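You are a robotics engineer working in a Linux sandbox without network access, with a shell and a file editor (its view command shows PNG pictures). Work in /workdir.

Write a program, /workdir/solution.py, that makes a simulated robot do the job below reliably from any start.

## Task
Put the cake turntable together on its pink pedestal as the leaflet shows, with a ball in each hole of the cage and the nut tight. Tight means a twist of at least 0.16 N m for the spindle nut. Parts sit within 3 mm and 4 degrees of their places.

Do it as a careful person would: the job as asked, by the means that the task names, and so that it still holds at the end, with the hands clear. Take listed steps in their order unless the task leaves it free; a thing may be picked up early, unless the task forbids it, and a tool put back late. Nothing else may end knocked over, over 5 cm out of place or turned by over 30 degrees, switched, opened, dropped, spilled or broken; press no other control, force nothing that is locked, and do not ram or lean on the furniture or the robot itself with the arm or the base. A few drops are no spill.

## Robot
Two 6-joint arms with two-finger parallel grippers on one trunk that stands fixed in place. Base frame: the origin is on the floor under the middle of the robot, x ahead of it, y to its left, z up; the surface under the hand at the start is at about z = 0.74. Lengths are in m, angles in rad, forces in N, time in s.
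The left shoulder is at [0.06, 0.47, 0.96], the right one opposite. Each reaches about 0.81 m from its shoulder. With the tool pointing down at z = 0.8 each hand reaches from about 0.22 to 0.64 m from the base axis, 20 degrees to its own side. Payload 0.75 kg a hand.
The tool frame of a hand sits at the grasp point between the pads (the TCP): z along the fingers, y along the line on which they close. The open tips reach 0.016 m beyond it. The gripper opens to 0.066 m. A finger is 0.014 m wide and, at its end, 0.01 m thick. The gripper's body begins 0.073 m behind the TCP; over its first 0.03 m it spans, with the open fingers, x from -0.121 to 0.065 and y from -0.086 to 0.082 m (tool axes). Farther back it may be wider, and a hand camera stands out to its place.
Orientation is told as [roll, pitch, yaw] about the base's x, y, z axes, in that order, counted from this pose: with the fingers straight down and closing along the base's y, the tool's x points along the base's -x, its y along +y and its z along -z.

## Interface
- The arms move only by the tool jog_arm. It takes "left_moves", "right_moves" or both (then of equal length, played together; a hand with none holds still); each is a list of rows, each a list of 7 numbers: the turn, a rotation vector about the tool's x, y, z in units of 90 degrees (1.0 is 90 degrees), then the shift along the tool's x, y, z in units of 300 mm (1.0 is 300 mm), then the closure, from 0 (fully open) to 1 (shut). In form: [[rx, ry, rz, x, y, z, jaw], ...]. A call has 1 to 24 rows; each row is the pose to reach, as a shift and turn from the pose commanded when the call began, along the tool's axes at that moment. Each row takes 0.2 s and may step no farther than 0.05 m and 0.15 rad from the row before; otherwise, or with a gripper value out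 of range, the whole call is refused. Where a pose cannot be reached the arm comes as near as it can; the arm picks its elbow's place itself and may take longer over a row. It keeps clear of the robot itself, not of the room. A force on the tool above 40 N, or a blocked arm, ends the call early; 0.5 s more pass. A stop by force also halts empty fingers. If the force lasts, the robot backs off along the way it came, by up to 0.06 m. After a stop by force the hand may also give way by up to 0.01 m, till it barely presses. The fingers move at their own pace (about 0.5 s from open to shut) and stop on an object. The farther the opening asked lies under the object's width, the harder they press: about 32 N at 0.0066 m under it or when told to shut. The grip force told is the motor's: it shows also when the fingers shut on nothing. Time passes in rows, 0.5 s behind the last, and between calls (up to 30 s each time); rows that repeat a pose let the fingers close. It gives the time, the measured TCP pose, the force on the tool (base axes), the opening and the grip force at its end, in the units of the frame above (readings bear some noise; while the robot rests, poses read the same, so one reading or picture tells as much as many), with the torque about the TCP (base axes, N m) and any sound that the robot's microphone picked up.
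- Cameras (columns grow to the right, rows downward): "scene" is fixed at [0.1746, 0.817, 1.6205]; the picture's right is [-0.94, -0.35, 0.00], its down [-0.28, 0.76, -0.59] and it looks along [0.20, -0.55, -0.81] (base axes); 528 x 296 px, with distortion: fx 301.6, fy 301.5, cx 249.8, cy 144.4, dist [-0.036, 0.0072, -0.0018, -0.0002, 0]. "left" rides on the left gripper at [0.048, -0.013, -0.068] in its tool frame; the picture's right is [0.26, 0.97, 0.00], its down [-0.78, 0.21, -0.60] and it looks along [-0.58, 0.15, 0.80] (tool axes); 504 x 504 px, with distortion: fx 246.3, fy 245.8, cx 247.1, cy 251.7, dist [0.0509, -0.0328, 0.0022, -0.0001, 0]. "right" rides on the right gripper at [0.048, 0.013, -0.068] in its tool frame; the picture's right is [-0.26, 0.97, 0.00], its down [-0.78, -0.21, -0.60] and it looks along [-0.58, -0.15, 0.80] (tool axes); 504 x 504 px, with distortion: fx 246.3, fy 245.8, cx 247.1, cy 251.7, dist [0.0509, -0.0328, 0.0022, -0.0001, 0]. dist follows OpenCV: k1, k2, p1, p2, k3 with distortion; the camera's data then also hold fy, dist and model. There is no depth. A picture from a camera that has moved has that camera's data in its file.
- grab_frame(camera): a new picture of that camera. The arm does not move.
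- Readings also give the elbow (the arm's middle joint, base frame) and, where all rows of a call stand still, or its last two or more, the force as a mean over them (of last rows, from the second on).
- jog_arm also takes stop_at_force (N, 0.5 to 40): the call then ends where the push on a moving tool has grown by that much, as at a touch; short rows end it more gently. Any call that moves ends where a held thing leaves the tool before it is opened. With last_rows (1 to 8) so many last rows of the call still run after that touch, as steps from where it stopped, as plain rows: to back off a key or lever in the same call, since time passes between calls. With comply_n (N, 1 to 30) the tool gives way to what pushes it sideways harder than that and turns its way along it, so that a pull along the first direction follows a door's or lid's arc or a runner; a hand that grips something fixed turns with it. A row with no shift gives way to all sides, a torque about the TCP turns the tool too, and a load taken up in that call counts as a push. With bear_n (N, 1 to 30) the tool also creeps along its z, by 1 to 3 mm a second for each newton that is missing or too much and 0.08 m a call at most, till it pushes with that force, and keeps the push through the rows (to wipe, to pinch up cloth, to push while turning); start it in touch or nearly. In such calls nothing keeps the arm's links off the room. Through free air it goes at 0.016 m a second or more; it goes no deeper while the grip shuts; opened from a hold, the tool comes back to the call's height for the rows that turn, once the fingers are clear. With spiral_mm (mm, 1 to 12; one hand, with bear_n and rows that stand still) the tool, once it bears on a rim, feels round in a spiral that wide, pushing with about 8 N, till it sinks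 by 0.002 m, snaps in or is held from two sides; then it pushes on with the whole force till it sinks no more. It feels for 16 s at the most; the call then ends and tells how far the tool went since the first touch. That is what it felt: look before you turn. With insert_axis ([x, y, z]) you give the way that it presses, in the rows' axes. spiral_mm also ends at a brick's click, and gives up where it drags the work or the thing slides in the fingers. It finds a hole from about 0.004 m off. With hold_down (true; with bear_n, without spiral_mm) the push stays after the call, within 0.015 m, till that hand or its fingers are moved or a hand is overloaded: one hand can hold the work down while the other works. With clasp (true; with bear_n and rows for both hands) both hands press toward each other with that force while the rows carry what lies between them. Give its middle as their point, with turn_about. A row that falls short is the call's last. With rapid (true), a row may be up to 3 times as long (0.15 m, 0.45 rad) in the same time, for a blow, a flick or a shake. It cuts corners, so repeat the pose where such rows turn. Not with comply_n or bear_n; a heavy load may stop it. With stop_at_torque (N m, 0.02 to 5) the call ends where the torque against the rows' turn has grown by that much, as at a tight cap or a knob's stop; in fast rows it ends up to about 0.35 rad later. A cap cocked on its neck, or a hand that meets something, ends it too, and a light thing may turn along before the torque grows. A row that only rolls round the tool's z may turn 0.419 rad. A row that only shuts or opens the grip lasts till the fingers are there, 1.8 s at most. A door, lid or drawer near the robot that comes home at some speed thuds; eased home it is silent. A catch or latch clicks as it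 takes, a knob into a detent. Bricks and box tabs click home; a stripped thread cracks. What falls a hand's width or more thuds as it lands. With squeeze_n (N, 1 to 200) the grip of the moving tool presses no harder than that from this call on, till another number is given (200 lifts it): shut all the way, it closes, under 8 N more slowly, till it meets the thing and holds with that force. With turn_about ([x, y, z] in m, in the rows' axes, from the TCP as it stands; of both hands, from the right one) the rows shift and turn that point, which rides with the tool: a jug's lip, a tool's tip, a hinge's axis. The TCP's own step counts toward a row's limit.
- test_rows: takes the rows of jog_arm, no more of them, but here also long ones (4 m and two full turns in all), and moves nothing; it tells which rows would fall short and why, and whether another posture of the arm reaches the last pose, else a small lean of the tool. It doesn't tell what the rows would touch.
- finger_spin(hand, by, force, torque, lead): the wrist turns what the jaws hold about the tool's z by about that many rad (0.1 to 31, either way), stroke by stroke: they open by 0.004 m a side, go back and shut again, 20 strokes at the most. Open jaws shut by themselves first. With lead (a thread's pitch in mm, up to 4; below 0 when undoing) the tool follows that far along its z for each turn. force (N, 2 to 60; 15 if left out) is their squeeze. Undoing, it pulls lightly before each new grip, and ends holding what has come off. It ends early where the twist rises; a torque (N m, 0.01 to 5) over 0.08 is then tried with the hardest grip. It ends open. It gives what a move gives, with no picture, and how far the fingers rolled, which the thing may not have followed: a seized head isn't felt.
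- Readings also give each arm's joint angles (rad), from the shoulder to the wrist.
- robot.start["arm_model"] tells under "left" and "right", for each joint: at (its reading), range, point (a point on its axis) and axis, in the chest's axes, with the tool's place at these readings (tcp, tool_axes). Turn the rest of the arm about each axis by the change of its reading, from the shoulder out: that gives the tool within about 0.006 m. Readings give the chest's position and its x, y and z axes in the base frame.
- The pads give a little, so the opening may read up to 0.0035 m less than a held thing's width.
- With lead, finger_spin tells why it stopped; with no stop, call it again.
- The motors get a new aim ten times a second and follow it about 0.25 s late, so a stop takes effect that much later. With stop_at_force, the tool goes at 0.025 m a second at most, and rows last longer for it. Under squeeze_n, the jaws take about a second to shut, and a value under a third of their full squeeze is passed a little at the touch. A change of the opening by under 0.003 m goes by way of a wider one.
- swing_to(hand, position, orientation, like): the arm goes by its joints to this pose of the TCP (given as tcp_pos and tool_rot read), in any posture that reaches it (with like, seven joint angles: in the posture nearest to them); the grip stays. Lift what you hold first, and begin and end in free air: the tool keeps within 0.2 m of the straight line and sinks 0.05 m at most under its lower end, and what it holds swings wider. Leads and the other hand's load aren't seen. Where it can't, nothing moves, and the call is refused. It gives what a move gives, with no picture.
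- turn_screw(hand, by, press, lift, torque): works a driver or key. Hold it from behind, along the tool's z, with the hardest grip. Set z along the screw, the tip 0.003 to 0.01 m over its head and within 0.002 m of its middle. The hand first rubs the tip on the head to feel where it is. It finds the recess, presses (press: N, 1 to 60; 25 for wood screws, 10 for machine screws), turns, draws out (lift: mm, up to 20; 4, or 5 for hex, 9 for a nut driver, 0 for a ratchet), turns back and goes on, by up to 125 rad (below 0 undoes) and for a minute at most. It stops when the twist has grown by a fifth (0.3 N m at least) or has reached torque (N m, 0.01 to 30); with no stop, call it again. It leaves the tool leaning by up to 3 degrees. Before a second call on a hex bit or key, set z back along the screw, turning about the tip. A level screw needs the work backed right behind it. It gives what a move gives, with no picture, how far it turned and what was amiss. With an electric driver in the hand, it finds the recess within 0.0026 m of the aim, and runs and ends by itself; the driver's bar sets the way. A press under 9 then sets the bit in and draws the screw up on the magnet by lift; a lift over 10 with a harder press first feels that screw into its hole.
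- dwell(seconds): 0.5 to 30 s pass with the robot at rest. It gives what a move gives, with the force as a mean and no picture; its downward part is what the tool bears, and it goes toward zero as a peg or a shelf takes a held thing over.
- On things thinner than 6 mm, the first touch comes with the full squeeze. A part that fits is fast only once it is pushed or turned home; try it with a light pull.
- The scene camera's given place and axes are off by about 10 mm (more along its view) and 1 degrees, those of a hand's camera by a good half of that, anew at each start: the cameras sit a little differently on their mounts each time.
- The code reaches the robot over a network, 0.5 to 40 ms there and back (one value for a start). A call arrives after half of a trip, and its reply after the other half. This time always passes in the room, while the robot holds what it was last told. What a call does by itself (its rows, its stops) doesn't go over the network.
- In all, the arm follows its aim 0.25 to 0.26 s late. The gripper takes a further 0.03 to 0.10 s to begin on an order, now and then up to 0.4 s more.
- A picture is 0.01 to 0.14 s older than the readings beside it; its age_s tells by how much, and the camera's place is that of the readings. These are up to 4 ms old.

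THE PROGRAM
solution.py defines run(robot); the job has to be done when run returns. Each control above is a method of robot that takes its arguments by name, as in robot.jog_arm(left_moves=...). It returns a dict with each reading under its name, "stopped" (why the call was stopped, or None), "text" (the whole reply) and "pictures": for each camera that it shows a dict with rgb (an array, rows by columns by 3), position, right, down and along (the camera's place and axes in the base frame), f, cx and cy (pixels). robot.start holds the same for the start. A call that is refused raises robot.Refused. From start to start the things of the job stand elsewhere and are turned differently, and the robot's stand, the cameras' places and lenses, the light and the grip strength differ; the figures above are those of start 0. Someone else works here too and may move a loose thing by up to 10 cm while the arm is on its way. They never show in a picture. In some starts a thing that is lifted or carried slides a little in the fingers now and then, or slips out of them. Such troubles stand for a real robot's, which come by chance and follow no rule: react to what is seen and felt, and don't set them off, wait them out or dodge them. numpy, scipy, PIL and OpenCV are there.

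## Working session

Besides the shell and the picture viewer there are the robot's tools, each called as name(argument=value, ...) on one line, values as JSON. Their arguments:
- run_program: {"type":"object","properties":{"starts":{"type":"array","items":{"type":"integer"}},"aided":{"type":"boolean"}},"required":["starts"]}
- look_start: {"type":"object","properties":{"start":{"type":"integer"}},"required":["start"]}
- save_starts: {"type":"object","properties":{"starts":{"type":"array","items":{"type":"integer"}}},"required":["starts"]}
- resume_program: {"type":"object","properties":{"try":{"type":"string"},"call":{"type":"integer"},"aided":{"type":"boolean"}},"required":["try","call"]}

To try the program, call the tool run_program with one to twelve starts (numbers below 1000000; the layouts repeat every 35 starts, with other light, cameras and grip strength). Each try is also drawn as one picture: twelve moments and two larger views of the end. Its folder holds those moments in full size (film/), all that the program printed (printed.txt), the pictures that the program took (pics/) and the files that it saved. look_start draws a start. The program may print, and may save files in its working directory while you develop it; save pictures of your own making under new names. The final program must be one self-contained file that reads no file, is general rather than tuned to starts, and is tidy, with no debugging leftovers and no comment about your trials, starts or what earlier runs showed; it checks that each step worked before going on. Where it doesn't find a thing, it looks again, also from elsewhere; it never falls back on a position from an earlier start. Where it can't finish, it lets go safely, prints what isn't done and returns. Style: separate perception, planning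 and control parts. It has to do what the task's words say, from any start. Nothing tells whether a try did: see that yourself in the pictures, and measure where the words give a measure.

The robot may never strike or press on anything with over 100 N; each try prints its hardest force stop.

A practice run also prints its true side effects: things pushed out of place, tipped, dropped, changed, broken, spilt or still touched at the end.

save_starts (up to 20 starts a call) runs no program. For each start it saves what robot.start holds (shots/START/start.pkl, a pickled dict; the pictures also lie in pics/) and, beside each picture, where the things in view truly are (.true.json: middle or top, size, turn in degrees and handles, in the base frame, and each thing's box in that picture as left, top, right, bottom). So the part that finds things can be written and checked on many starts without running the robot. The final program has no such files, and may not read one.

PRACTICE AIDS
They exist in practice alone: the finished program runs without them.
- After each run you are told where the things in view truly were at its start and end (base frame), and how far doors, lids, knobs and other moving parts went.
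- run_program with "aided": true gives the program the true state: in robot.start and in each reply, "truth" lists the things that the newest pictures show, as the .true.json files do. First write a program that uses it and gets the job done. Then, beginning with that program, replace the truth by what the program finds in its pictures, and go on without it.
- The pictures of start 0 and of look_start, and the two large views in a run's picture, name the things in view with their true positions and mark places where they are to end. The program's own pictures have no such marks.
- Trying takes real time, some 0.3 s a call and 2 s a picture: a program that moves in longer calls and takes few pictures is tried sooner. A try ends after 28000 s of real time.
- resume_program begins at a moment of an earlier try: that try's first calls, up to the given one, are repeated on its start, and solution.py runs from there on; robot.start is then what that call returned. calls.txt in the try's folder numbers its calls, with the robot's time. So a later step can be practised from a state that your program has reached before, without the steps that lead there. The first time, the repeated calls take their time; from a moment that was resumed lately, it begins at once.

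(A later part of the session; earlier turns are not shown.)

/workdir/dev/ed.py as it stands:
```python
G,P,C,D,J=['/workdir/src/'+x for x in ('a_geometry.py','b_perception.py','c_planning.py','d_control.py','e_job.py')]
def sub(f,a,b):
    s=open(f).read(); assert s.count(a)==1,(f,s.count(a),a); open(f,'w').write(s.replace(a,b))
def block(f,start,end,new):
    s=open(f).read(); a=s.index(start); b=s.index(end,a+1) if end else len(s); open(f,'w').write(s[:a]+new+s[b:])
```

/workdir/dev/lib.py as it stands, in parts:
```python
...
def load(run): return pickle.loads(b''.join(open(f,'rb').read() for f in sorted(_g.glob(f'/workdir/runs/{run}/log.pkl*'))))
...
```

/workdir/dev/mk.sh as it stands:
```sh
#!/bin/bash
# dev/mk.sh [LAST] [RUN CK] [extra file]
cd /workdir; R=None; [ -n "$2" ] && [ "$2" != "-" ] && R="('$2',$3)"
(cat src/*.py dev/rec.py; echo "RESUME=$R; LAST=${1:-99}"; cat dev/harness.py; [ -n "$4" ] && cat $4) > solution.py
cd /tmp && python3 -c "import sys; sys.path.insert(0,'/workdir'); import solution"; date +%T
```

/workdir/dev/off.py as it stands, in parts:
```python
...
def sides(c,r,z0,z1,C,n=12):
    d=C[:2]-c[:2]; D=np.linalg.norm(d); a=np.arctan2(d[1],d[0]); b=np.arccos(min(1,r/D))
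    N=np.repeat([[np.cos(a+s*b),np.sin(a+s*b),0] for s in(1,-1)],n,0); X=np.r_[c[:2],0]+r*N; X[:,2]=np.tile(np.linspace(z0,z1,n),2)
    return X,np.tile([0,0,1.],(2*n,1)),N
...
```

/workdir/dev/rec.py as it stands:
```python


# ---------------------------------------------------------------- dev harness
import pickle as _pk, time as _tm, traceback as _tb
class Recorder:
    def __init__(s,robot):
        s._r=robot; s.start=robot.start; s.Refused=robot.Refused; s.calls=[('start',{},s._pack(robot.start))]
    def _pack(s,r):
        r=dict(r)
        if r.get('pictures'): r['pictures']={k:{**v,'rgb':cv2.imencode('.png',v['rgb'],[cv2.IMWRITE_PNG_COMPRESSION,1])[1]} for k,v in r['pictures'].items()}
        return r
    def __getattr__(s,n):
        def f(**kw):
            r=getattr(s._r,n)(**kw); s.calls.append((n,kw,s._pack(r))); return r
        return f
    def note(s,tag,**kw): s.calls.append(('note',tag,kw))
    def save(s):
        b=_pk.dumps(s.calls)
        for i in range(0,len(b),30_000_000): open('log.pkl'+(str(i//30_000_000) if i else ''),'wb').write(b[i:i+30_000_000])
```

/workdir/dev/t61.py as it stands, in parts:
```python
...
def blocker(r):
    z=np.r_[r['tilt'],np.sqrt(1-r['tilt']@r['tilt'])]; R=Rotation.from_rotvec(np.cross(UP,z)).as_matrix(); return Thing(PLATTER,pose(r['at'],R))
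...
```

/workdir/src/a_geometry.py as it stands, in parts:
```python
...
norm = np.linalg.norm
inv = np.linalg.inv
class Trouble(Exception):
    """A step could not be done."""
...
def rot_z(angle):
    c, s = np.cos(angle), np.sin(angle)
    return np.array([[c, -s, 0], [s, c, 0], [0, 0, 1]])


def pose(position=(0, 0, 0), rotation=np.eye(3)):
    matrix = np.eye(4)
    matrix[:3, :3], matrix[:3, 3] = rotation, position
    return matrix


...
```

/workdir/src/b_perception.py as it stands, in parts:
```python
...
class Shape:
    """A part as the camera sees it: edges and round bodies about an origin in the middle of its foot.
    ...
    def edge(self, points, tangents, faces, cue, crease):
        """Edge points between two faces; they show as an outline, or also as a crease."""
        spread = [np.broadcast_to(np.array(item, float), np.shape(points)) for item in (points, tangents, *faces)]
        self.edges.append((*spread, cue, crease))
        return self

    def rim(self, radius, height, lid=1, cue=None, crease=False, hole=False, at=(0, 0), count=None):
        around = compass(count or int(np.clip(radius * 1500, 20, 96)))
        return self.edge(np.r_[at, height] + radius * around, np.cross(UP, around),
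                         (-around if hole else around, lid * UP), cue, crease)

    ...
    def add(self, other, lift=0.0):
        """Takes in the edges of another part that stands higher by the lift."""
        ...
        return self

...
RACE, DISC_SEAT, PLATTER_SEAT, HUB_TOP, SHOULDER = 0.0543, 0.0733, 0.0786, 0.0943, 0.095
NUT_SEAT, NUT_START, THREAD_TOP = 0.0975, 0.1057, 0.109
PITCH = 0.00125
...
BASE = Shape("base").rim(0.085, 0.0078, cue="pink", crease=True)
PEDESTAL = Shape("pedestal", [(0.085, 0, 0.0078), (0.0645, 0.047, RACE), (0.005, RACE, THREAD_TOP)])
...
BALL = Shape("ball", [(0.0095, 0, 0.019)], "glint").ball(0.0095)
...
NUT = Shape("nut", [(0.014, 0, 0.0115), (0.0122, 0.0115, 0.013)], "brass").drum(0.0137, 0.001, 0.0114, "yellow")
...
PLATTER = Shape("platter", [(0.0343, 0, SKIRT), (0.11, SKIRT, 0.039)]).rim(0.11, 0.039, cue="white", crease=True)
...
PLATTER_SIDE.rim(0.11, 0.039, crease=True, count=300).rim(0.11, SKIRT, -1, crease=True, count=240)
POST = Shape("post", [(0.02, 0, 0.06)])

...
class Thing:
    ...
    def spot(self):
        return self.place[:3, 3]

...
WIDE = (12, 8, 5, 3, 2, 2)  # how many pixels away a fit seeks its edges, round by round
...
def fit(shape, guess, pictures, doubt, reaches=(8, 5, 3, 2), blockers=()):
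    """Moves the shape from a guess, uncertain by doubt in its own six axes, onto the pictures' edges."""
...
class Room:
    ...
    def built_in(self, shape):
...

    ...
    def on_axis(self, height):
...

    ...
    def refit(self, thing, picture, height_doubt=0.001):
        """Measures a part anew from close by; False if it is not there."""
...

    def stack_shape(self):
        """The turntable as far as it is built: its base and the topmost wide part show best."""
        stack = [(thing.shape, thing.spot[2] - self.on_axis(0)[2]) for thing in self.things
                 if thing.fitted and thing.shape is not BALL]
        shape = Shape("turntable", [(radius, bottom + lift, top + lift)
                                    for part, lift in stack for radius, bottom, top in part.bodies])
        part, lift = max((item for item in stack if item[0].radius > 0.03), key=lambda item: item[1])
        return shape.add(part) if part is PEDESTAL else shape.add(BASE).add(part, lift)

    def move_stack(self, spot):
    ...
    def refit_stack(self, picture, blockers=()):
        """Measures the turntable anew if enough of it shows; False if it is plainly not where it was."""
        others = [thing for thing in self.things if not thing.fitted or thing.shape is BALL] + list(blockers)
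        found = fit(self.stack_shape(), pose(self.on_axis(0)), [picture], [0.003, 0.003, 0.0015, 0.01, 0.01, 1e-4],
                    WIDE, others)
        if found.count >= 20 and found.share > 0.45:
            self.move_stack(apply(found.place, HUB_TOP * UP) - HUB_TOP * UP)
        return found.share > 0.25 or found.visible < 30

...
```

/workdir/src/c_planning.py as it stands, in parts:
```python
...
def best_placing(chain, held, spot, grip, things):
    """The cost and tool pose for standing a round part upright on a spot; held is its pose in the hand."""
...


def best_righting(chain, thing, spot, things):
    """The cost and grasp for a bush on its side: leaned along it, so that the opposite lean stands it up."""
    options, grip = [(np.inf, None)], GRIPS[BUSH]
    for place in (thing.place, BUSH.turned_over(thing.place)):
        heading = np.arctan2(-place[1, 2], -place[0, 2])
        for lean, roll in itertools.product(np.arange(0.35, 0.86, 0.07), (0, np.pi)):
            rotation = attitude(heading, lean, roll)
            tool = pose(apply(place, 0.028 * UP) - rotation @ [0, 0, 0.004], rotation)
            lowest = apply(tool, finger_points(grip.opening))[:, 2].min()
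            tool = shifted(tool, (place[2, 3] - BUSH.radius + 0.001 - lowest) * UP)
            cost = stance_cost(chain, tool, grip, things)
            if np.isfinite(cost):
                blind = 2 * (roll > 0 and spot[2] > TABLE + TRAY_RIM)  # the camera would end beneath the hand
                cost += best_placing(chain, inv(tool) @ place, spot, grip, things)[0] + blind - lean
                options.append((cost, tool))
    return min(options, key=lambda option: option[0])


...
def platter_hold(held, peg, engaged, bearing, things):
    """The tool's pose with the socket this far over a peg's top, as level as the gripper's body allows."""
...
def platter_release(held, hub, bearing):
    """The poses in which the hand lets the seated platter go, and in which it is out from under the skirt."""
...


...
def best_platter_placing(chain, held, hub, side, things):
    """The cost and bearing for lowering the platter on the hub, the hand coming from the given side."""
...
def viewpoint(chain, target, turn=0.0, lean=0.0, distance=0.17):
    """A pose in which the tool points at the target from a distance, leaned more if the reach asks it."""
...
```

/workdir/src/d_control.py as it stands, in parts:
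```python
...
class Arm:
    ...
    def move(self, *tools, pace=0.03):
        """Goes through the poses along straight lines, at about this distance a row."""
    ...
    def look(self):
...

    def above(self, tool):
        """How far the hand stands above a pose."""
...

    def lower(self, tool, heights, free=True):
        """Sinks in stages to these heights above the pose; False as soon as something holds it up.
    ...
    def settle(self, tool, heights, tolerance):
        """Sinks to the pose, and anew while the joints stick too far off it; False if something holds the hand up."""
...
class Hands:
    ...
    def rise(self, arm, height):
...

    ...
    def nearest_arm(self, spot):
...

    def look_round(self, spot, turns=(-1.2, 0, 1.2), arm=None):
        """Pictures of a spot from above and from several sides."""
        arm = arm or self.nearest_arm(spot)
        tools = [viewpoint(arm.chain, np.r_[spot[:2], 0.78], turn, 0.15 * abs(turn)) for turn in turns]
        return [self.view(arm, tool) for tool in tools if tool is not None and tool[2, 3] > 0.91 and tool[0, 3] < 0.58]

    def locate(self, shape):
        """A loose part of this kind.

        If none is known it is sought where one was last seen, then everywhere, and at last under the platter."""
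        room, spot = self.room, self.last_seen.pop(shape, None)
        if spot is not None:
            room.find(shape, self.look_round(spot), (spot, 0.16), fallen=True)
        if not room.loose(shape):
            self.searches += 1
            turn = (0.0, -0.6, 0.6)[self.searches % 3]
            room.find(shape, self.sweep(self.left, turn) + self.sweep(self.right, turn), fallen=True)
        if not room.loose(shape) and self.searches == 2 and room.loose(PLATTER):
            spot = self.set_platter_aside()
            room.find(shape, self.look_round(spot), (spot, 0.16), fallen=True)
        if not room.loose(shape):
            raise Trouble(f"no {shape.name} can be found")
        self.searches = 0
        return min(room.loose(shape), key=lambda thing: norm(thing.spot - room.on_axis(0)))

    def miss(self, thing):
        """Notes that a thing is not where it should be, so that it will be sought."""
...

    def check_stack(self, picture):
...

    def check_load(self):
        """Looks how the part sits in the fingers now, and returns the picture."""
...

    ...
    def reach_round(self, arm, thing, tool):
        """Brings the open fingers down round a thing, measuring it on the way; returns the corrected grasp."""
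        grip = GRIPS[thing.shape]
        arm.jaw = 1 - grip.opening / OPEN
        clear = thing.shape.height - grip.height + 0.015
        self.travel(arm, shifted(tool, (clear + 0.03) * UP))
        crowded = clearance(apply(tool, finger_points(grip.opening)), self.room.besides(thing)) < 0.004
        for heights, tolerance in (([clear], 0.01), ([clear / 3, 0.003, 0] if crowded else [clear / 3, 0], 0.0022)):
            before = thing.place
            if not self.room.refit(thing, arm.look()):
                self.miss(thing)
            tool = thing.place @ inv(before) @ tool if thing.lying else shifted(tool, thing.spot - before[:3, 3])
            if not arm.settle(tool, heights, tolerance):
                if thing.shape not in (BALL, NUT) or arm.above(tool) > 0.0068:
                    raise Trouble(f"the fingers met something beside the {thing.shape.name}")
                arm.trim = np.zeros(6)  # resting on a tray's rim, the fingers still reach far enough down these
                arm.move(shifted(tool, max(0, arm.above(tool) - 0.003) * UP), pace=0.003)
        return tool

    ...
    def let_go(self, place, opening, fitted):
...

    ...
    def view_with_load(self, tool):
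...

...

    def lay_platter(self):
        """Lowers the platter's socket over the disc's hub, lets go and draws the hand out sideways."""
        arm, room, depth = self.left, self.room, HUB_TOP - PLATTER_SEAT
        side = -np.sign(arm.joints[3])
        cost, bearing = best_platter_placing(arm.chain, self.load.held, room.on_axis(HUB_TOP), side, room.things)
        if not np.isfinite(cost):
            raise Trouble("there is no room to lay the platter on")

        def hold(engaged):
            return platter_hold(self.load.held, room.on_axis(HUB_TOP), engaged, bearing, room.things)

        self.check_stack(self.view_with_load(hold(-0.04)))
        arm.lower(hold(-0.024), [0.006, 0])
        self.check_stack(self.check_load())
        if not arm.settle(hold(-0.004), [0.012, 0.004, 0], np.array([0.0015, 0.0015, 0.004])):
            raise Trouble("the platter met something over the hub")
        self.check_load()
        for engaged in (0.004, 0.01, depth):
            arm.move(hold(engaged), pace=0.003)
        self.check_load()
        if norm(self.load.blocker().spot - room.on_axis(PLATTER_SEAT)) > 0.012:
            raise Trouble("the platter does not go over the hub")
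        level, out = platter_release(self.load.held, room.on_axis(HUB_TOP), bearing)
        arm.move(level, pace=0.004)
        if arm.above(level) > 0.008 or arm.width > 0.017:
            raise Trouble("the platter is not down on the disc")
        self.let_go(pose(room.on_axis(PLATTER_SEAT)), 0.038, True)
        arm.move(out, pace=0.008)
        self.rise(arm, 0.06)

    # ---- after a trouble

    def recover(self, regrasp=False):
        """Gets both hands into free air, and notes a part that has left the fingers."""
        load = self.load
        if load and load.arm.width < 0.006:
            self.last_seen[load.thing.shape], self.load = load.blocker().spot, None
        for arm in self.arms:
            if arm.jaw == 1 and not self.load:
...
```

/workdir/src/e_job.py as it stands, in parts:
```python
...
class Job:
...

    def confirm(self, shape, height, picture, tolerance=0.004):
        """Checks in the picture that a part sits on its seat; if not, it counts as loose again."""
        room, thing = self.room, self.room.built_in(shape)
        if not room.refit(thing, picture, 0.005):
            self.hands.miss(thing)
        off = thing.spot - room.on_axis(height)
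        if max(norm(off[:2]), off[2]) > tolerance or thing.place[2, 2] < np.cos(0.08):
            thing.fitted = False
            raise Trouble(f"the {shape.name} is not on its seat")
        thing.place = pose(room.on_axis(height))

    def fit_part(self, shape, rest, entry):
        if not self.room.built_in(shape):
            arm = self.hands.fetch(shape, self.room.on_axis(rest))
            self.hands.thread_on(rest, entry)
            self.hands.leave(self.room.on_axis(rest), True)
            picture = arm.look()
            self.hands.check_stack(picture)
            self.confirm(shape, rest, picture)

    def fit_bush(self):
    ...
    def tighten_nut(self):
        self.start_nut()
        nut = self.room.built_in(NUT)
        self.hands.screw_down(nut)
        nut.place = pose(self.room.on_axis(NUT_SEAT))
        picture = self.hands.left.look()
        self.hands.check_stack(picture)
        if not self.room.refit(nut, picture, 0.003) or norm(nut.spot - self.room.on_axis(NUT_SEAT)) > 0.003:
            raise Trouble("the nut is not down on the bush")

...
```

```bash
cd /workdir && cp -r src old/src_ctx10 && cat > /tmp/e1.py <<'EOF'
from ed import *
# lying bush
sub(C,"cost += best_placing(chain, inv(tool) @ place, spot, grip, things)[0] + blind - lean",
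      "cost += best_placing(chain, inv(tool) @ place, spot, grip, things)[0] + blind + abs(lean - 0.7) - 0.7")
sub(D,"""                if thing.shape not in (BALL, NUT) or arm.above(tool) > 0.0068:
""","""                if arm.above(tool) > min(0.0068, thing.shape.height - grip.height - 0.0027):
""")
sub(D,"arm.trim = np.zeros(6)  # resting on a tray's rim, the fingers still reach far enough down these",
      "arm.trim = np.zeros(6)  # the fingers rest on something, but reach far enough down the part")
# views
block(D,"    def look_round(","    def locate(",'''    def views_round(self, spot, turns=(-1.2, 0, 1.2), arm=None):
        """Yields pictures of a spot from above and from several sides."""
        arm = arm or self.nearest_arm(spot)
        for turn in turns:
            tool = viewpoint(arm.chain, np.r_[spot[:2], 0.78], turn, 0.15 * abs(turn))
            if tool is not None and tool[2, 3] > 0.91 and tool[0, 3] < 0.58:
                yield self.view(arm, tool)

    def look_round(self, *where):
        return list(self.views_round(*where))

''')
# richer turntable
sub(P,"POST = Shape(","""HUB = Shape("hub").rim(0.064, 0.0053, crease=True)
HUB.walls.append((0.02, 0.0053, 0.018, None))
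POST = Shape(""")
sub(P,'''        """The turntable as far as it is built: its base and the topmost wide part show best."""''',
'''        """The turntable as far as it is built: its base and the topmost wide part show best.

        Seen from the side, with the platter in the hand, little shows but the hub and the nut."""''')
sub(P,"    def stack_shape(self):","    def stack_shape(self, from_side=False):")
sub(P,"""        return shape.add(part) if part is PEDESTAL else shape.add(BASE).add(part, lift)
""","""        if from_side:
            shape.add(HUB, DISC_SEAT).add(NUT, NUT_SEAT)
        return shape.add(part) if part is PEDESTAL else shape.add(BASE).add(part, lift)
""")
sub(P,"""        found = fit(self.stack_shape(), pose(self.on_axis(0)), [picture], [0.003, 0.003, 0.0015, 0.01, 0.01, 1e-4],
                    WIDE, others)
""","""        shape = self.stack_shape(any(blocker.shape is PLATTER for blocker in blockers))
        found = fit(shape, pose(self.on_axis(0)), [picture], [0.003, 0.003, 0.0015, 0.01, 0.01, 1e-4], WIDE, others)
""")
block(D,"    def lay_platter(","    # ---- after a trouble",'''    def engage_platter(self, bearing, short):
        """Lowers the socket over the hub, aimed short by so much; False if it stays up on the hub's edge."""
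        arm, room, tolerance = self.left, self.room, np.array([0.0015, 0.0015, 0.004])

        def hold(engaged):
            hub = room.on_axis(HUB_TOP) - rot_z(bearing) @ [short, 0, 0]
            return platter_hold(self.load.held, hub, engaged, bearing, room.things)

        arm.lower(hold(-0.024), [0.006, 0])
        self.check_stack(self.check_load())
        for _ in range(2):
            if not arm.settle(hold(-0.004), [0.012, 0.004, 0], tolerance):
                return False
            self.check_stack(self.check_load())
            if norm((hold(-0.004) - arm.tool)[:2, 3]) < 0.002:
                break
        for engaged in (0.004, 0.01, HUB_TOP - PLATTER_SEAT):
            arm.move(hold(engaged), pace=0.003)
            if arm.above(hold(engaged)) > 0.0075:
                return False
        self.check_load()
        return norm(self.load.blocker().spot - room.on_axis(PLATTER_SEAT)) < 0.012

    def lay_platter(self):
        """Puts the platter's socket over the disc's hub, lets go and draws the hand out sideways.

        A socket that lands short of the hub tips onto it, one that lands beyond tips away from it."""
        arm, room = self.left, self.room
        side = -np.sign(arm.joints[3])
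        cost, bearing = best_platter_placing(arm.chain, self.load.held, room.on_axis(HUB_TOP), side, room.things)
        if not np.isfinite(cost):
            raise Trouble("there is no room to lay the platter on")
        for short in (0.0012, 0.0035, -0.001):
            over = platter_hold(self.load.held, room.on_axis(HUB_TOP), -0.04, bearing, room.things)
            self.check_stack(self.view_with_load(over))
            if self.engage_platter(bearing, short):
                break
            self.rise(arm, 0.03)
            self.check_load()
        else:
            raise Trouble("the platter does not go over the hub")
        level, out = platter_release(self.load.held, room.on_axis(HUB_TOP), bearing)
        arm.move(level, pace=0.004)
        if arm.above(level) > 0.008 or arm.width > 0.017:
            raise Trouble("the platter is not down on the disc")
        self.let_go(pose(room.on_axis(PLATTER_SEAT)), 0.038, True)
        arm.move(out, pace=0.008)
        self.rise(arm, 0.06)

''')
block(J,"    def confirm(","    def fit_part(",'''    def inspect_seat(self, thing, height, picture, tolerance):
        """Whether a part sits on its seat, and where else it shows; in doubt it is looked at from other sides."""
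        room, elsewhere = self.room, None
        for view in itertools.chain([picture], self.hands.views_round(room.on_axis(height), (0, -1.2, 1.2))):
            if thing.shape is not PLATTER:
                self.hands.check_stack(view)
            seat = thing.place = pose(room.on_axis(height))
            found = room.refit(thing, view, 0.005)
            seen, thing.place = thing.place, seat
            off = (seen - seat)[:3, 3]
            if found and max(norm(off[:2]), off[2]) < tolerance and seen[2, 2] > np.cos(0.08):
                return True, None
            elsewhere = seen if found else elsewhere
        return False, elsewhere

    def confirm(self, shape, height, picture, tolerance=0.004):
        """Checks that a part sits on its seat; if not, it counts as loose again."""
        thing = self.room.built_in(shape)
        seated, elsewhere = self.inspect_seat(thing, height, picture, tolerance)
        if not seated:
            if elsewhere is None:
                self.hands.miss(thing)
            thing.place, thing.fitted = elsewhere, False
            raise Trouble(f"the {shape.name} is not on its seat")

''')
sub(J,"""            picture = arm.look()
            self.hands.check_stack(picture)
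            self.confirm(shape, rest, picture)
""","""            self.confirm(shape, rest, arm.look())
""")
sub(J,"""            picture = arm.look()
            hands.check_stack(picture)
            self.confirm(NUT, NUT_START - PITCH, picture)
""","""            self.confirm(NUT, NUT_START - PITCH, arm.look())
""")
sub(J,"""        picture = self.hands.left.look()
        self.hands.check_stack(picture)
        if not self.room.refit(nut, picture, 0.003) or norm(nut.spot - self.room.on_axis(NUT_SEAT)) > 0.003:
""","""        if not self.inspect_seat(nut, NUT_SEAT, self.hands.left.look(), 0.003)[0]:
""")
EOF
PYTHONPATH=dev python3 /tmp/e1.py && grep -n "look_round" src/*.py && dev/mk.sh 99 035_start220 14
```

```text
src/d_control.py:237:    def look_round(self, *where):
src/d_control.py:246:            room.find(shape, self.look_round(spot), (spot, 0.16), fallen=True)
src/d_control.py:253:            room.find(shape, self.look_round(spot), (spot, 0.16), fallen=True)
src/d_control.py:621:            self.room.find_stack(self.look_round(self.last_seen.pop(PEDESTAL)))
src/e_job.py:51:                close = [] if spot is None else hands.look_round(spot, turns, arm)
20:07:44
```

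```bash
cd /workdir && sed -i 's/for short in (0.0012, 0.0035, -0.001):/for short in (0.0008, 0.003, -0.0012):/' src/d_control.py && dev/mk.sh 99 035_start220 14
```

```text
20:07:54
```

resume_program(try="035_start220", call=625)

```text
start 220: the program ran to its end; ended at 1159 s after 38 calls; force stops 0; side effects: none; picture: runs/036_start220/film.png
truly, at the start (base frame, m): turntable pedestal middle [0.436, 0.123, 0.794], turned 173.0 degrees; brass bush middle [0.572, 0.195, 0.761], turned 22.0 degrees; ball cage middle [0.38, -0.09, 0.753], turned -90.0 degrees; steel ball middle [0.281, 0.092, 0.749], turned -176.0 degrees; steel ball middle [0.334, -0.339, 0.749], turned 127.0 degrees; steel ball middle [0.479, -0.256, 0.753], turned 66.0 degrees; steel ball middle [0.523, -0.193, 0.753], turned 150.0 degrees; steel ball middle [0.267, -0.034, 0.749], turned -153.0 degrees; bearing disc middle [0.54, -0.09, 0.754], turned -90.0 degrees; turntable platter middle [0.502, 0.466, 0.789], turned -89.0 degrees; spindle nut middle [0.363, 0.252, 0.746], turned -44.0 degrees; bearing tray middle [0.46, -0.145, 0.746], turned -90.0 degrees
truly, at the end (base frame, m): turntable pedestal middle [0.436, 0.123, 0.794], turned 174.0 degrees; ball cage middle [0.436, 0.122, 0.804], turned -90.0 degrees; turntable platter middle [0.437, 0.122, 0.839], turned -129.0 degrees; platter tray middle [0.452, 0.467, 0.772], turned -89.0 degrees; bearing tray middle [0.46, -0.144, 0.746], turned -90.0 degrees
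ok 14
```

```bash
cd /workdir && cut -c1-170 runs/036_start220/dev.txt | tail -36; dev/mk.sh 99
```

```text
628   fit platter [496.1, 469.5, 768.3] moved [-0.8, 1.1, -1.7] tilt [10.8, -0.9] 0.846 55
631   l move [388.6, 547.6, 863.5] lean 1.22 miss [-1.0, 0.8, -2.6] w 65.9 
632   l move [388.6, 547.6, 843.5] lean 1.22 miss [-0.3, 1.5, -2.9] w 65.9 
633   l move [388.6, 547.6, 833.5] lean 1.22 miss [-0.7, 1.3, -0.9] w 65.9 
634   fit platter's side [496.1, 469.6, 768.1] moved [0.0, 0.0, -0.1] tilt [-5.9, 1.1] 0.893 258
635   l move [400.4, 538.6, 827.3] lean 1.22 miss [-0.3, 0.0, 0.5] w 65.9 
636   l move [434.8, 512.4, 811.5] lean 1.22 miss [0.3, -0.3, -0.4] w 65.9 
637   l jaw 0 w 17.6 33.2 
639   l move [432.1, 514.5, 856.4] lean 1.68 miss [-0.3, -1.6, -2.2] w 13.7 
640   held platter [4.0, -51.1, 67.0] [0.2, 982.8, 184.7] at [491.6, 472.0, 810.0] [64.7, -44.8]
641   l move [433.6, 512.0, 912.3] lean 1.76 miss [-1.3, -0.9, -0.6] w 13.7 
642   l move [412.2, 195.3, 912.3] lean 1.76 miss [-0.5, 0.4, -5.6] w 13.7 
643   held platter [4.7, -51.1, 66.8] [2.3, 983.0, 183.6] at [433.2, 124.3, 866.3] [13.4, -18.3]
643   fit turntable [433.3, 123.7, 740.6] moved [0.7, 0.9, 0.5] tilt [-3.5, 13.0] 0.697 76
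644   l move [411.7, 197.8, 902.8] lean 1.76 miss [-0.9, 0.3, -4.9] w 13.7 
645   l move [411.7, 197.8, 896.8] lean 1.76 miss [-0.4, 0.1, -1.2] w 13.7 
646   held platter [4.7, -51.0, 66.8] [3.2, 983.0, 183.4] at [431.7, 125.5, 856.2] [7.1, -4.0]
646   fit turntable [433.1, 123.6, 740.3] moved [0.1, -1.3, -0.3] tilt [-3.7, 14.3] 0.779 81
647   l move [411.4, 197.8, 888.5] lean 1.76 miss [-0.5, 0.3, -1.6] w 13.7 
648   l move [411.4, 197.8, 880.5] lean 1.76 miss [-0.1, 0.3, -0.7] w 13.7 
649   l move [411.4, 197.8, 876.5] lean 1.76 miss [0.3, 0.3, 0.7] w 13.7 
650   held platter [4.7, -51.1, 66.8] [2.6, 982.9, 183.9] at [433.4, 125.8, 839.0] [-2.0, 0.3]
650   fit turntable [433.0, 123.2, 740.4] moved [0.3, -1.7, 0.0] tilt [-2.5, 10.9] 0.767 56
651   l move [411.5, 197.1, 868.6] lean 1.76 miss [0.0, -0.1, 0.6] w 13.7 
652   l move [411.5, 197.1, 862.6] lean 1.76 miss [0.5, 0.1, -0.3] w 13.7 
653   l move [411.5, 197.1, 856.9] lean 1.76 miss [-0.5, -0.4, 0.7] w 13.7 
654   held platter [3.9, -51.1, 67.0] [-0.5, 982.8, 184.8] at [431.4, 123.5, 819.5] [-4.5, 5.8]
655   l move [412.6, 196.4, 851.3] lean 1.60 miss [0.6, 1.0, 2.0] w 13.6 
656   l jaw 0.038 w 38.4 0.1 
657   l move [398.1, 261.1, 851.3] lean 1.60 miss [1.3, 0.1, 4.0] w 38.4 
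658   l move [398.1, 261.1, 911.3] lean 1.60 miss [-0.0, 0.7, -1.5] w 38.4 
661   l move [432.8, 124.2, 1027.9] lean 0.00 miss [1.8, 0.2, 0.8] w 38.4 
662   fit platter [433.7, 124.7, 819.2] moved [1.0, 0.5, 0.2] tilt [5.5, 4.4] 1.0 62
662 cpu 27.109
662 STEP 15
663   l move [320.0, 500.0, 970.0] lean 0.00 miss [-0.7, -0.6, -0.7] w 38.4 
20:26:59
```

run_program(starts=[222,223,224,225,226,227,228,229,230,231,232,233])

```text
start 222: the program ran to its end; ended at 574 s after 176 calls; force stops 0; side effects: none; picture: runs/037_start222/film.png
truly, at the start (base frame, m): turntable pedestal middle [0.432, 0.143, 0.794], turned -25.0 degrees; brass bush middle [0.584, 0.254, 0.761], turned 16.0 degrees; ball cage middle [0.43, -0.09, 0.753], turned -90.0 degrees; steel ball middle [0.596, -0.354, 0.749], turned 112.0 degrees; steel ball middle [0.611, 0.054, 0.749], turned 125.0 degrees; steel ball middle [0.597, -0.265, 0.753], turned 21.0 degrees; steel ball middle [0.364, -0.323, 0.749], turned -153.0 degrees; steel ball middle [0.652, -0.24, 0.753], turned -134.0 degrees; steel ball middle [0.439, -0.181, 0.753], turned 81.0 degrees; bearing disc middle [0.59, -0.09, 0.754], turned -90.0 degrees; turntable platter middle [0.534, 0.513, 0.789], turned -91.0 degrees; spindle nut middle [0.391, 0.537, 0.75], turned 1.0 degrees; bearing tray middle [0.51, -0.145, 0.746], turned -90.0 degrees
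truly, at the end (base frame, m): turntable pedestal middle [0.52, 0.127, 0.794], turned -24.0 degrees; brass bush middle [0.52, 0.127, 0.816], turned 0.0 degrees; ball cage middle [0.52, 0.127, 0.804], turned -104.0 degrees; steel ball middle [0.596, -0.354, 0.749], turned 112.0 degrees; steel ball middle [0.611, 0.054, 0.749], turned 125.0 degrees; steel ball middle [0.597, -0.265, 0.753], turned 21.0 degrees; steel ball middle [0.364, -0.323, 0.749], turned -153.0 degrees; steel ball middle [0.652, -0.24, 0.753], turned -134.0 degrees; steel ball middle [0.439, -0.181, 0.753], turned 81.0 degrees; bearing disc middle [0.59, -0.09, 0.754], turned -90.0 degrees; turntable platter middle [0.534, 0.513, 0.789], turned -91.0 degrees; spindle nut middle [0.391, 0.537, 0.75], turned 1.0 degrees; platter tray middle [0.489, 0.514, 0.772], turned -91.0 degrees
[52] the pedestal is not where it was. [73] the left arm stopped short (stopped in row 3 (left hand): the [161] no hand can bring the ball. [163] no hand can bring the ball. [165] no hand can bring the ball. [167] no hand can bring the ball. [169] no hand can bring the ball. [171] no hand can bring the ball. [173] no hand can bring the ball. [175] no hand can bring the ball. FAILED 4 ball 1

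start 223: the program ran to its end; ended at 1146 s after 683 calls; force stops 0; side effects: none; picture: runs/037_start223/film.png
truly, at the start (base frame, m): turntable pedestal middle [0.536, 0.226, 0.794], turned -168.0 degrees; brass bush middle [0.373, 0.612, 0.765], turned 139.0 degrees; ball cage middle [0.43, -0.04, 0.753], turned -90.0 degrees; steel ball middle [0.606, -0.22, 0.753], turned 30.0 degrees; steel ball middle [0.572, -0.182, 0.753], turned -78.0 degrees; steel ball middle [0.714, -0.239, 0.749], turned 74.0 degrees; steel ball middle [0.403, 0.059, 0.749], turned 0.0 degrees; steel ball middle [0.415, -0.274, 0.749], turned 48.0 degrees; steel ball middle [0.314, -0.095, 0.749], turned -114.0 degrees; bearing disc middle [0.593, -0.07, 0.754], turned -90.0 degrees; turntable platter middle [0.545, 0.547, 0.789], turned -88.0 degrees; spindle nut middle [0.333, 0.211, 0.746], turned -62.0 degrees
truly, at the end (base frame, m): turntable pedestal middle [0.537, 0.226, 0.794], turned -168.0 degrees; ball cage middle [0.537, 0.226, 0.804], turned -56.0 degrees; turntable platter middle [0.538, 0.226, 0.839], turned -114.0 degrees; platter tray middle [0.498, 0.546, 0.772], turned -88.0 degrees
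ok 14

start 224: the program ran to its end; ended at 1082 s after 531 calls; force stops 0; side effects: none; picture: runs/037_start224/film.png
truly, at the start (base frame, m): turntable pedestal middle [0.4, 0.291, 0.794], turned -169.0 degrees; brass bush middle [0.576, 0.292, 0.761], turned -58.0 degrees; ball cage middle [0.38, 0.01, 0.753], turned -90.0 degrees; steel ball middle [0.595, -0.132, 0.753], turned -63.0 degrees; steel ball middle [0.358, -0.131, 0.753], turned -93.0 degrees; steel ball middle [0.31, -0.166, 0.753], turned 21.0 degrees; steel ball middle [0.317, 0.152, 0.749], turned 17.0 degrees; steel ball middle [0.359, -0.226, 0.749], turned 6.0 degrees; bearing disc middle [0.54, 0.01, 0.754], turned -90.0 degrees; turntable platter middle [0.491, 0.584, 0.789], turned -87.0 degrees; spindle nut middle [0.293, 0.592, 0.75], turned 11.0 degrees; bearing tray middle [0.46, -0.045, 0.746], turned -90.0 degrees; turntable leaflet middle [0.745, 0.322, 0.873], turned -89.0 degrees
truly, at the end (base frame, m): turntable pedestal middle [0.4, 0.291, 0.794], turned -169.0 degrees; ball cage middle [0.4, 0.292, 0.804], turned -70.0 degrees; bearing disc middle [0.4, 0.291, 0.824], turned -31.0 degrees; turntable platter middle [0.491, 0.584, 0.789], turned -87.0 degrees; spindle nut middle [0.364, 0.655, 0.758], turned -14.0 degrees; platter tray middle [0.446, 0.581, 0.772], turned -87.0 degrees
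[384] the left arm stopped short (stopped in row 9 (left hand): the [396] the nut is not where it was. [423] no nut can be found. [445] there is no room to set the platter aside. [465] no nut can be found. [487] there is no room to set the platter aside. [507] no nut can be found. [529] there is no room to set the platter aside. FAILED 12 starting the nut

start 225: the program ran to its end; ended at 1152 s after 686 calls; force stops 0; side effects: none; picture: runs/037_start225/film.png
truly, at the start (base frame, m): turntable pedestal middle [0.481, 0.276, 0.794], turned -68.0 degrees; brass bush middle [0.287, 0.28, 0.761], turned -152.0 degrees; ball cage middle [0.344, 0.008, 0.753], turned -67.0 degrees; steel ball middle [0.355, -0.109, 0.753], turned 1.0 degrees; steel ball middle [0.653, -0.132, 0.749], turned -5.0 degrees; steel ball middle [0.327, -0.152, 0.753], turned 62.0 degrees; steel ball middle [0.374, -0.216, 0.749], turned -178.0 degrees; steel ball middle [0.529, -0.243, 0.749], turned 176.0 degrees; steel ball middle [0.436, -0.141, 0.753], turned 177.0 degrees; bearing disc middle [0.526, 0.012, 0.754], turned -91.0 degrees; turntable platter middle [0.373, 0.67, 0.763], turned -37.0 degrees; spindle nut middle [0.329, 0.341, 0.746], turned 165.0 degrees; bearing tray middle [0.445, -0.041, 0.746], turned -91.0 degrees; turntable leaflet middle [0.742, 0.26, 0.873], turned -90.0 degrees
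truly, at the end (base frame, m): turntable pedestal middle [0.481, 0.276, 0.794], turned -68.0 degrees; ball cage middle [0.481, 0.275, 0.804], turned -35.0 degrees; bearing disc middle [0.482, 0.276, 0.824], turned -6.0 degrees; turntable platter middle [0.483, 0.275, 0.839], turned -72.0 degrees; platter tray middle [0.45, 0.603, 0.772], turned -89.0 degrees
ok 14

start 226: the program ran to its end; ended at 1071 s after 648 calls; force stops 0; side effects: none; picture: runs/037_start226/film.png
truly, at the start (base frame, m): turntable pedestal middle [0.458, 0.21, 0.794], turned 3.0 degrees; brass bush middle [0.608, 0.267, 0.761], turned 113.0 degrees; ball cage middle [0.38, -0.04, 0.753], turned -90.0 degrees; steel ball middle [0.386, 0.084, 0.749], turned 116.0 degrees; steel ball middle [0.537, 0.089, 0.749], turned -87.0 degrees; steel ball middle [0.484, 0.089, 0.749], turned -12.0 degrees; steel ball middle [0.432, -0.293, 0.749], turned -60.0 degrees; steel ball middle [0.556, -0.162, 0.753], turned 118.0 degrees; steel ball middle [0.503, -0.147, 0.753], turned 11.0 degrees; bearing disc middle [0.544, -0.028, 0.754], turned 23.0 degrees; turntable platter middle [0.373, 0.512, 0.763], turned 87.0 degrees; spindle nut middle [0.351, 0.337, 0.746], turned -168.0 degrees; bearing tray middle [0.46, -0.095, 0.746], turned -90.0 degrees
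truly, at the end (base frame, m): turntable pedestal middle [0.496, 0.27, 0.794], turned 3.0 degrees; ball cage middle [0.496, 0.271, 0.804], turned -57.0 degrees; steel ball middle [0.474, 0.23, 0.804], turned 143.0 degrees; bearing disc middle [0.496, 0.27, 0.824], turned 61.0 degrees; turntable platter middle [0.497, 0.269, 0.839], turned 61.0 degrees; platter tray middle [0.457, 0.531, 0.772], turned -88.0 degrees
[58] the pedestal is not where it was. ok 14

start 227: the program ran to its end; ended at 1122 s after 635 calls; force stops 0; side effects: none; picture: runs/037_start227/film.png
truly, at the start (base frame, m): turntable pedestal middle [0.363, 0.071, 0.794], turned 132.0 degrees; brass bush middle [0.539, 0.036, 0.761], turned 57.0 degrees; ball cage middle [0.38, -0.19, 0.753], turned -90.0 degrees; steel ball middle [0.597, -0.067, 0.749], turned 177.0 degrees; steel ball middle [0.586, -0.427, 0.749], turned -37.0 degrees; steel ball middle [0.519, -0.408, 0.749], turned 73.0 degrees; steel ball middle [0.279, -0.164, 0.749], turned -170.0 degrees; steel ball middle [0.531, -0.351, 0.753], turned -80.0 degrees; steel ball middle [0.598, -0.322, 0.753], turned 3.0 degrees; bearing disc middle [0.54, -0.19, 0.754], turned -90.0 degrees; turntable platter middle [0.505, 0.365, 0.789], turned -90.0 degrees; spindle nut middle [0.264, 0.312, 0.746], turned -166.0 degrees; bearing tray middle [0.46, -0.245, 0.746], turned -90.0 degrees
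truly, at the end (base frame, m): turntable pedestal middle [0.364, 0.069, 0.794], turned 132.0 degrees; ball cage middle [0.364, 0.069, 0.804], turned -20.0 degrees; steel ball middle [0.372, 0.023, 0.804], turned 14.0 degrees; bearing disc middle [0.364, 0.069, 0.824], turned -71.0 degrees; turntable platter middle [0.364, 0.068, 0.839], turned -136.0 degrees; platter tray middle [0.454, 0.369, 0.772], turned -90.0 degrees; bearing tray middle [0.46, -0.245, 0.746], turned -90.0 degrees
ok 14

start 228: the program ran to its end; ended at 1060 s after 652 calls; force stops 0; side effects: none; picture: runs/037_start228/film.png
truly, at the start (base frame, m): turntable pedestal middle [0.476, 0.192, 0.794], turned 90.0 degrees; brass bush middle [0.467, 0.413, 0.765], turned -43.0 degrees; ball cage middle [0.356, -0.037, 0.753], turned -169.0 degrees; steel ball middle [0.362, 0.179, 0.749], turned 2.0 degrees; steel ball middle [0.29, -0.272, 0.749], turned -76.0 degrees; steel ball middle [0.419, -0.277, 0.749], turned -138.0 degrees; steel ball middle [0.48, -0.278, 0.749], turned 38.0 degrees; steel ball middle [0.556, -0.272, 0.749], turned 79.0 degrees; steel ball middle [0.396, -0.179, 0.753], turned 111.0 degrees; bearing disc middle [0.529, -0.028, 0.754], turned -89.0 degrees; turntable platter middle [0.406, 0.597, 0.763], turned 167.0 degrees; spindle nut middle [0.343, 0.309, 0.746], turned -86.0 degrees; bearing tray middle [0.449, -0.084, 0.746], turned -89.0 degrees; platter tray middle [0.452, 0.498, 0.772], turned -89.0 degrees; turntable leaflet middle [0.744, 0.196, 0.873], turned -91.0 degrees
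truly, at the end (base frame, m): turntable pedestal middle [0.477, 0.192, 0.794], turned 90.0 degrees; ball cage middle [0.477, 0.193, 0.804], turned -134.0 degrees; bearing disc middle [0.477, 0.192, 0.824], turned -9.0 degrees; turntable platter middle [0.477, 0.193, 0.839], turned 149.0 degrees; platter tray middle [0.452, 0.497, 0.772], turned -89.0 degrees
ok 14

start 229: the program ran to its end; ended at 1020 s after 640 calls; force stops 0; side effects: none; picture: runs/037_start229/film.png
truly, at the start (base frame, m): turntable pedestal middle [0.46, 0.241, 0.794], turned 117.0 degrees; brass bush middle [0.287, 0.347, 0.761], turned 146.0 degrees; ball cage middle [0.38, 0.01, 0.753], turned -90.0 degrees; steel ball middle [0.265, -0.029, 0.749], turned 120.0 degrees; steel ball middle [0.273, 0.122, 0.749], turned -49.0 degrees; steel ball middle [0.445, -0.254, 0.749], turned -62.0 degrees; steel ball middle [0.349, -0.257, 0.749], turned 60.0 degrees; steel ball middle [0.617, 0.18, 0.749], turned -88.0 degrees; steel ball middle [0.607, -0.223, 0.749], turned -146.0 degrees; bearing disc middle [0.54, 0.01, 0.754], turned -90.0 degrees; turntable platter middle [0.494, 0.588, 0.789], turned -88.0 degrees; spindle nut middle [0.461, 0.398, 0.746], turned -60.0 degrees; bearing tray middle [0.46, -0.045, 0.746], turned -90.0 degrees; turntable leaflet middle [0.742, 0.26, 0.873], turned -90.0 degrees
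truly, at the end (base frame, m): turntable pedestal middle [0.462, 0.24, 0.794], turned 117.0 degrees; turntable platter middle [0.463, 0.24, 0.839], turned -118.0 degrees; platter tray middle [0.445, 0.588, 0.772], turned -88.0 degrees
ok 14

start 230: the program ran to its end; ended at 1257 s after 730 calls; force stops 0; side effects: none; picture: runs/037_start230/film.png
truly, at the start (base frame, m): turntable pedestal middle [0.535, 0.129, 0.794], turned 136.0 degrees; brass bush middle [0.555, 0.284, 0.761], turned 89.0 degrees; ball cage middle [0.427, -0.072, 0.753], turned -4.0 degrees; steel ball middle [0.426, -0.339, 0.749], turned 4.0 degrees; steel ball middle [0.649, -0.193, 0.753], turned 161.0 degrees; steel ball middle [0.551, -0.232, 0.756], turned 159.0 degrees; steel ball middle [0.353, 0.146, 0.749], turned -16.0 degrees; steel ball middle [0.486, -0.301, 0.749], turned 46.0 degrees; steel ball middle [0.445, -0.223, 0.753], turned 123.0 degrees; bearing disc middle [0.59, -0.09, 0.754], turned -90.0 degrees; turntable platter middle [0.555, 0.465, 0.789], turned -90.0 degrees; spindle nut middle [0.319, 0.537, 0.746], turned -16.0 degrees; bearing tray middle [0.51, -0.145, 0.746], turned -90.0 degrees; turntable leaflet middle [0.792, 0.16, 0.873], turned -90.0 degrees; platter tray middle [0.51, 0.465, 0.772], turned -90.0 degrees
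truly, at the end (base frame, m): turntable pedestal middle [0.513, 0.149, 0.794], turned 140.0 degrees; turntable platter middle [0.514, 0.149, 0.839], turned -115.0 degrees; platter tray middle [0.505, 0.468, 0.772], turned -90.0 degrees
ok 14

start 231: the program ran to its end; ended at 1138 s after 706 calls; force stops 0; side effects: none; picture: runs/037_start231/film.png
truly, at the start (base frame, m): turntable pedestal middle [0.562, 0.203, 0.794], turned -87.0 degrees; brass bush middle [0.456, 0.357, 0.761], turned -107.0 degrees; ball cage middle [0.43, 0.01, 0.753], turned -90.0 degrees; steel ball middle [0.338, 0.189, 0.749], turned -38.0 degrees; steel ball middle [0.544, -0.136, 0.756], turned -2.0 degrees; steel ball middle [0.518, -0.08, 0.753], turned 60.0 degrees; steel ball middle [0.316, -0.158, 0.749], turned -128.0 degrees; steel ball middle [0.448, -0.254, 0.749], turned -156.0 degrees; steel ball middle [0.39, 0.18, 0.749], turned -111.0 degrees; bearing disc middle [0.59, 0.01, 0.754], turned -90.0 degrees; turntable platter middle [0.426, 0.682, 0.763], turned -113.0 degrees; spindle nut middle [0.391, 0.273, 0.746], turned 6.0 degrees; platter tray middle [0.502, 0.597, 0.772], turned -88.0 degrees; turntable leaflet middle [0.792, 0.26, 0.873], turned -90.0 degrees; bearing tray middle [0.51, -0.045, 0.746], turned -90.0 degrees
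truly, at the end (base frame, m): turntable pedestal middle [0.563, 0.203, 0.794], turned -87.0 degrees; turntable platter middle [0.564, 0.202, 0.839], turned -157.0 degrees; platter tray middle [0.502, 0.597, 0.772], turned -88.0 degrees
[363] the left arm stopped short (stopped in row 6 (left hand): the ok 14

start 232: the program ran to its end; ended at 1021 s after 641 calls; force stops 0; side effects: none; picture: runs/037_start232/film.png
truly, at the start (base frame, m): turntable pedestal middle [0.363, 0.284, 0.794], turned 88.0 degrees; brass bush middle [0.584, 0.456, 0.765], turned -36.0 degrees; ball cage middle [0.38, 0.01, 0.753], turned -90.0 degrees; steel ball middle [0.554, 0.18, 0.749], turned -121.0 degrees; steel ball middle [0.487, 0.27, 0.749], turned 175.0 degrees; steel ball middle [0.47, -0.146, 0.753], turned 96.0 degrees; steel ball middle [0.55, -0.119, 0.753], turned 14.0 degrees; steel ball middle [0.459, -0.254, 0.749], turned -104.0 degrees; steel ball middle [0.578, 0.111, 0.749], turned 167.0 degrees; bearing disc middle [0.54, 0.01, 0.754], turned -90.0 degrees; turntable platter middle [0.38, 0.668, 0.763], turned -145.0 degrees; spindle nut middle [0.59, 0.254, 0.746], turned -74.0 degrees; bearing tray middle [0.46, -0.045, 0.746], turned -90.0 degrees; turntable leaflet middle [0.747, 0.269, 0.873], turned -91.0 degrees; platter tray middle [0.449, 0.567, 0.772], turned -90.0 degrees
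truly, at the end (base frame, m): turntable pedestal middle [0.363, 0.283, 0.794], turned 88.0 degrees; ball cage middle [0.363, 0.282, 0.804], turned -73.0 degrees; steel ball middle [0.33, 0.248, 0.804], turned 61.0 degrees; steel ball middle [0.376, 0.238, 0.804], turned -48.0 degrees; bearing disc middle [0.363, 0.283, 0.824], turned -113.0 degrees; turntable platter middle [0.364, 0.282, 0.839], turned 166.0 degrees; platter tray middle [0.449, 0.567, 0.772], turned -90.0 degrees
ok 14

start 233: the program ran to its end; ended at 1131 s after 674 calls; force stops 0; side effects: none; picture: runs/037_start233/film.png
truly, at the start (base frame, m): turntable pedestal middle [0.428, 0.215, 0.794], turned 2.0 degrees; brass bush middle [0.3, 0.181, 0.761], turned -101.0 degrees; ball cage middle [0.37, -0.037, 0.753], turned 24.0 degrees; steel ball middle [0.491, -0.27, 0.749], turned -19.0 degrees; steel ball middle [0.49, 0.097, 0.749], turned -146.0 degrees; steel ball middle [0.39, -0.294, 0.749], turned 0.0 degrees; steel ball middle [0.257, -0.117, 0.749], turned -133.0 degrees; steel ball middle [0.342, -0.22, 0.753], turned 30.0 degrees; steel ball middle [0.457, -0.191, 0.753], turned 147.0 degrees; bearing disc middle [0.54, -0.04, 0.754], turned -90.0 degrees; turntable platter middle [0.395, 0.595, 0.763], turned -29.0 degrees; spindle nut middle [0.576, 0.201, 0.746], turned 148.0 degrees; bearing tray middle [0.46, -0.095, 0.746], turned -90.0 degrees
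truly, at the end (base frame, m): turntable pedestal middle [0.429, 0.214, 0.794], turned 2.0 degrees; ball cage middle [0.43, 0.214, 0.804], turned 53.0 degrees; turntable platter middle [0.43, 0.214, 0.839], turned -54.0 degrees; platter tray middle [0.452, 0.512, 0.772], turned -93.0 degrees
ok 14
```

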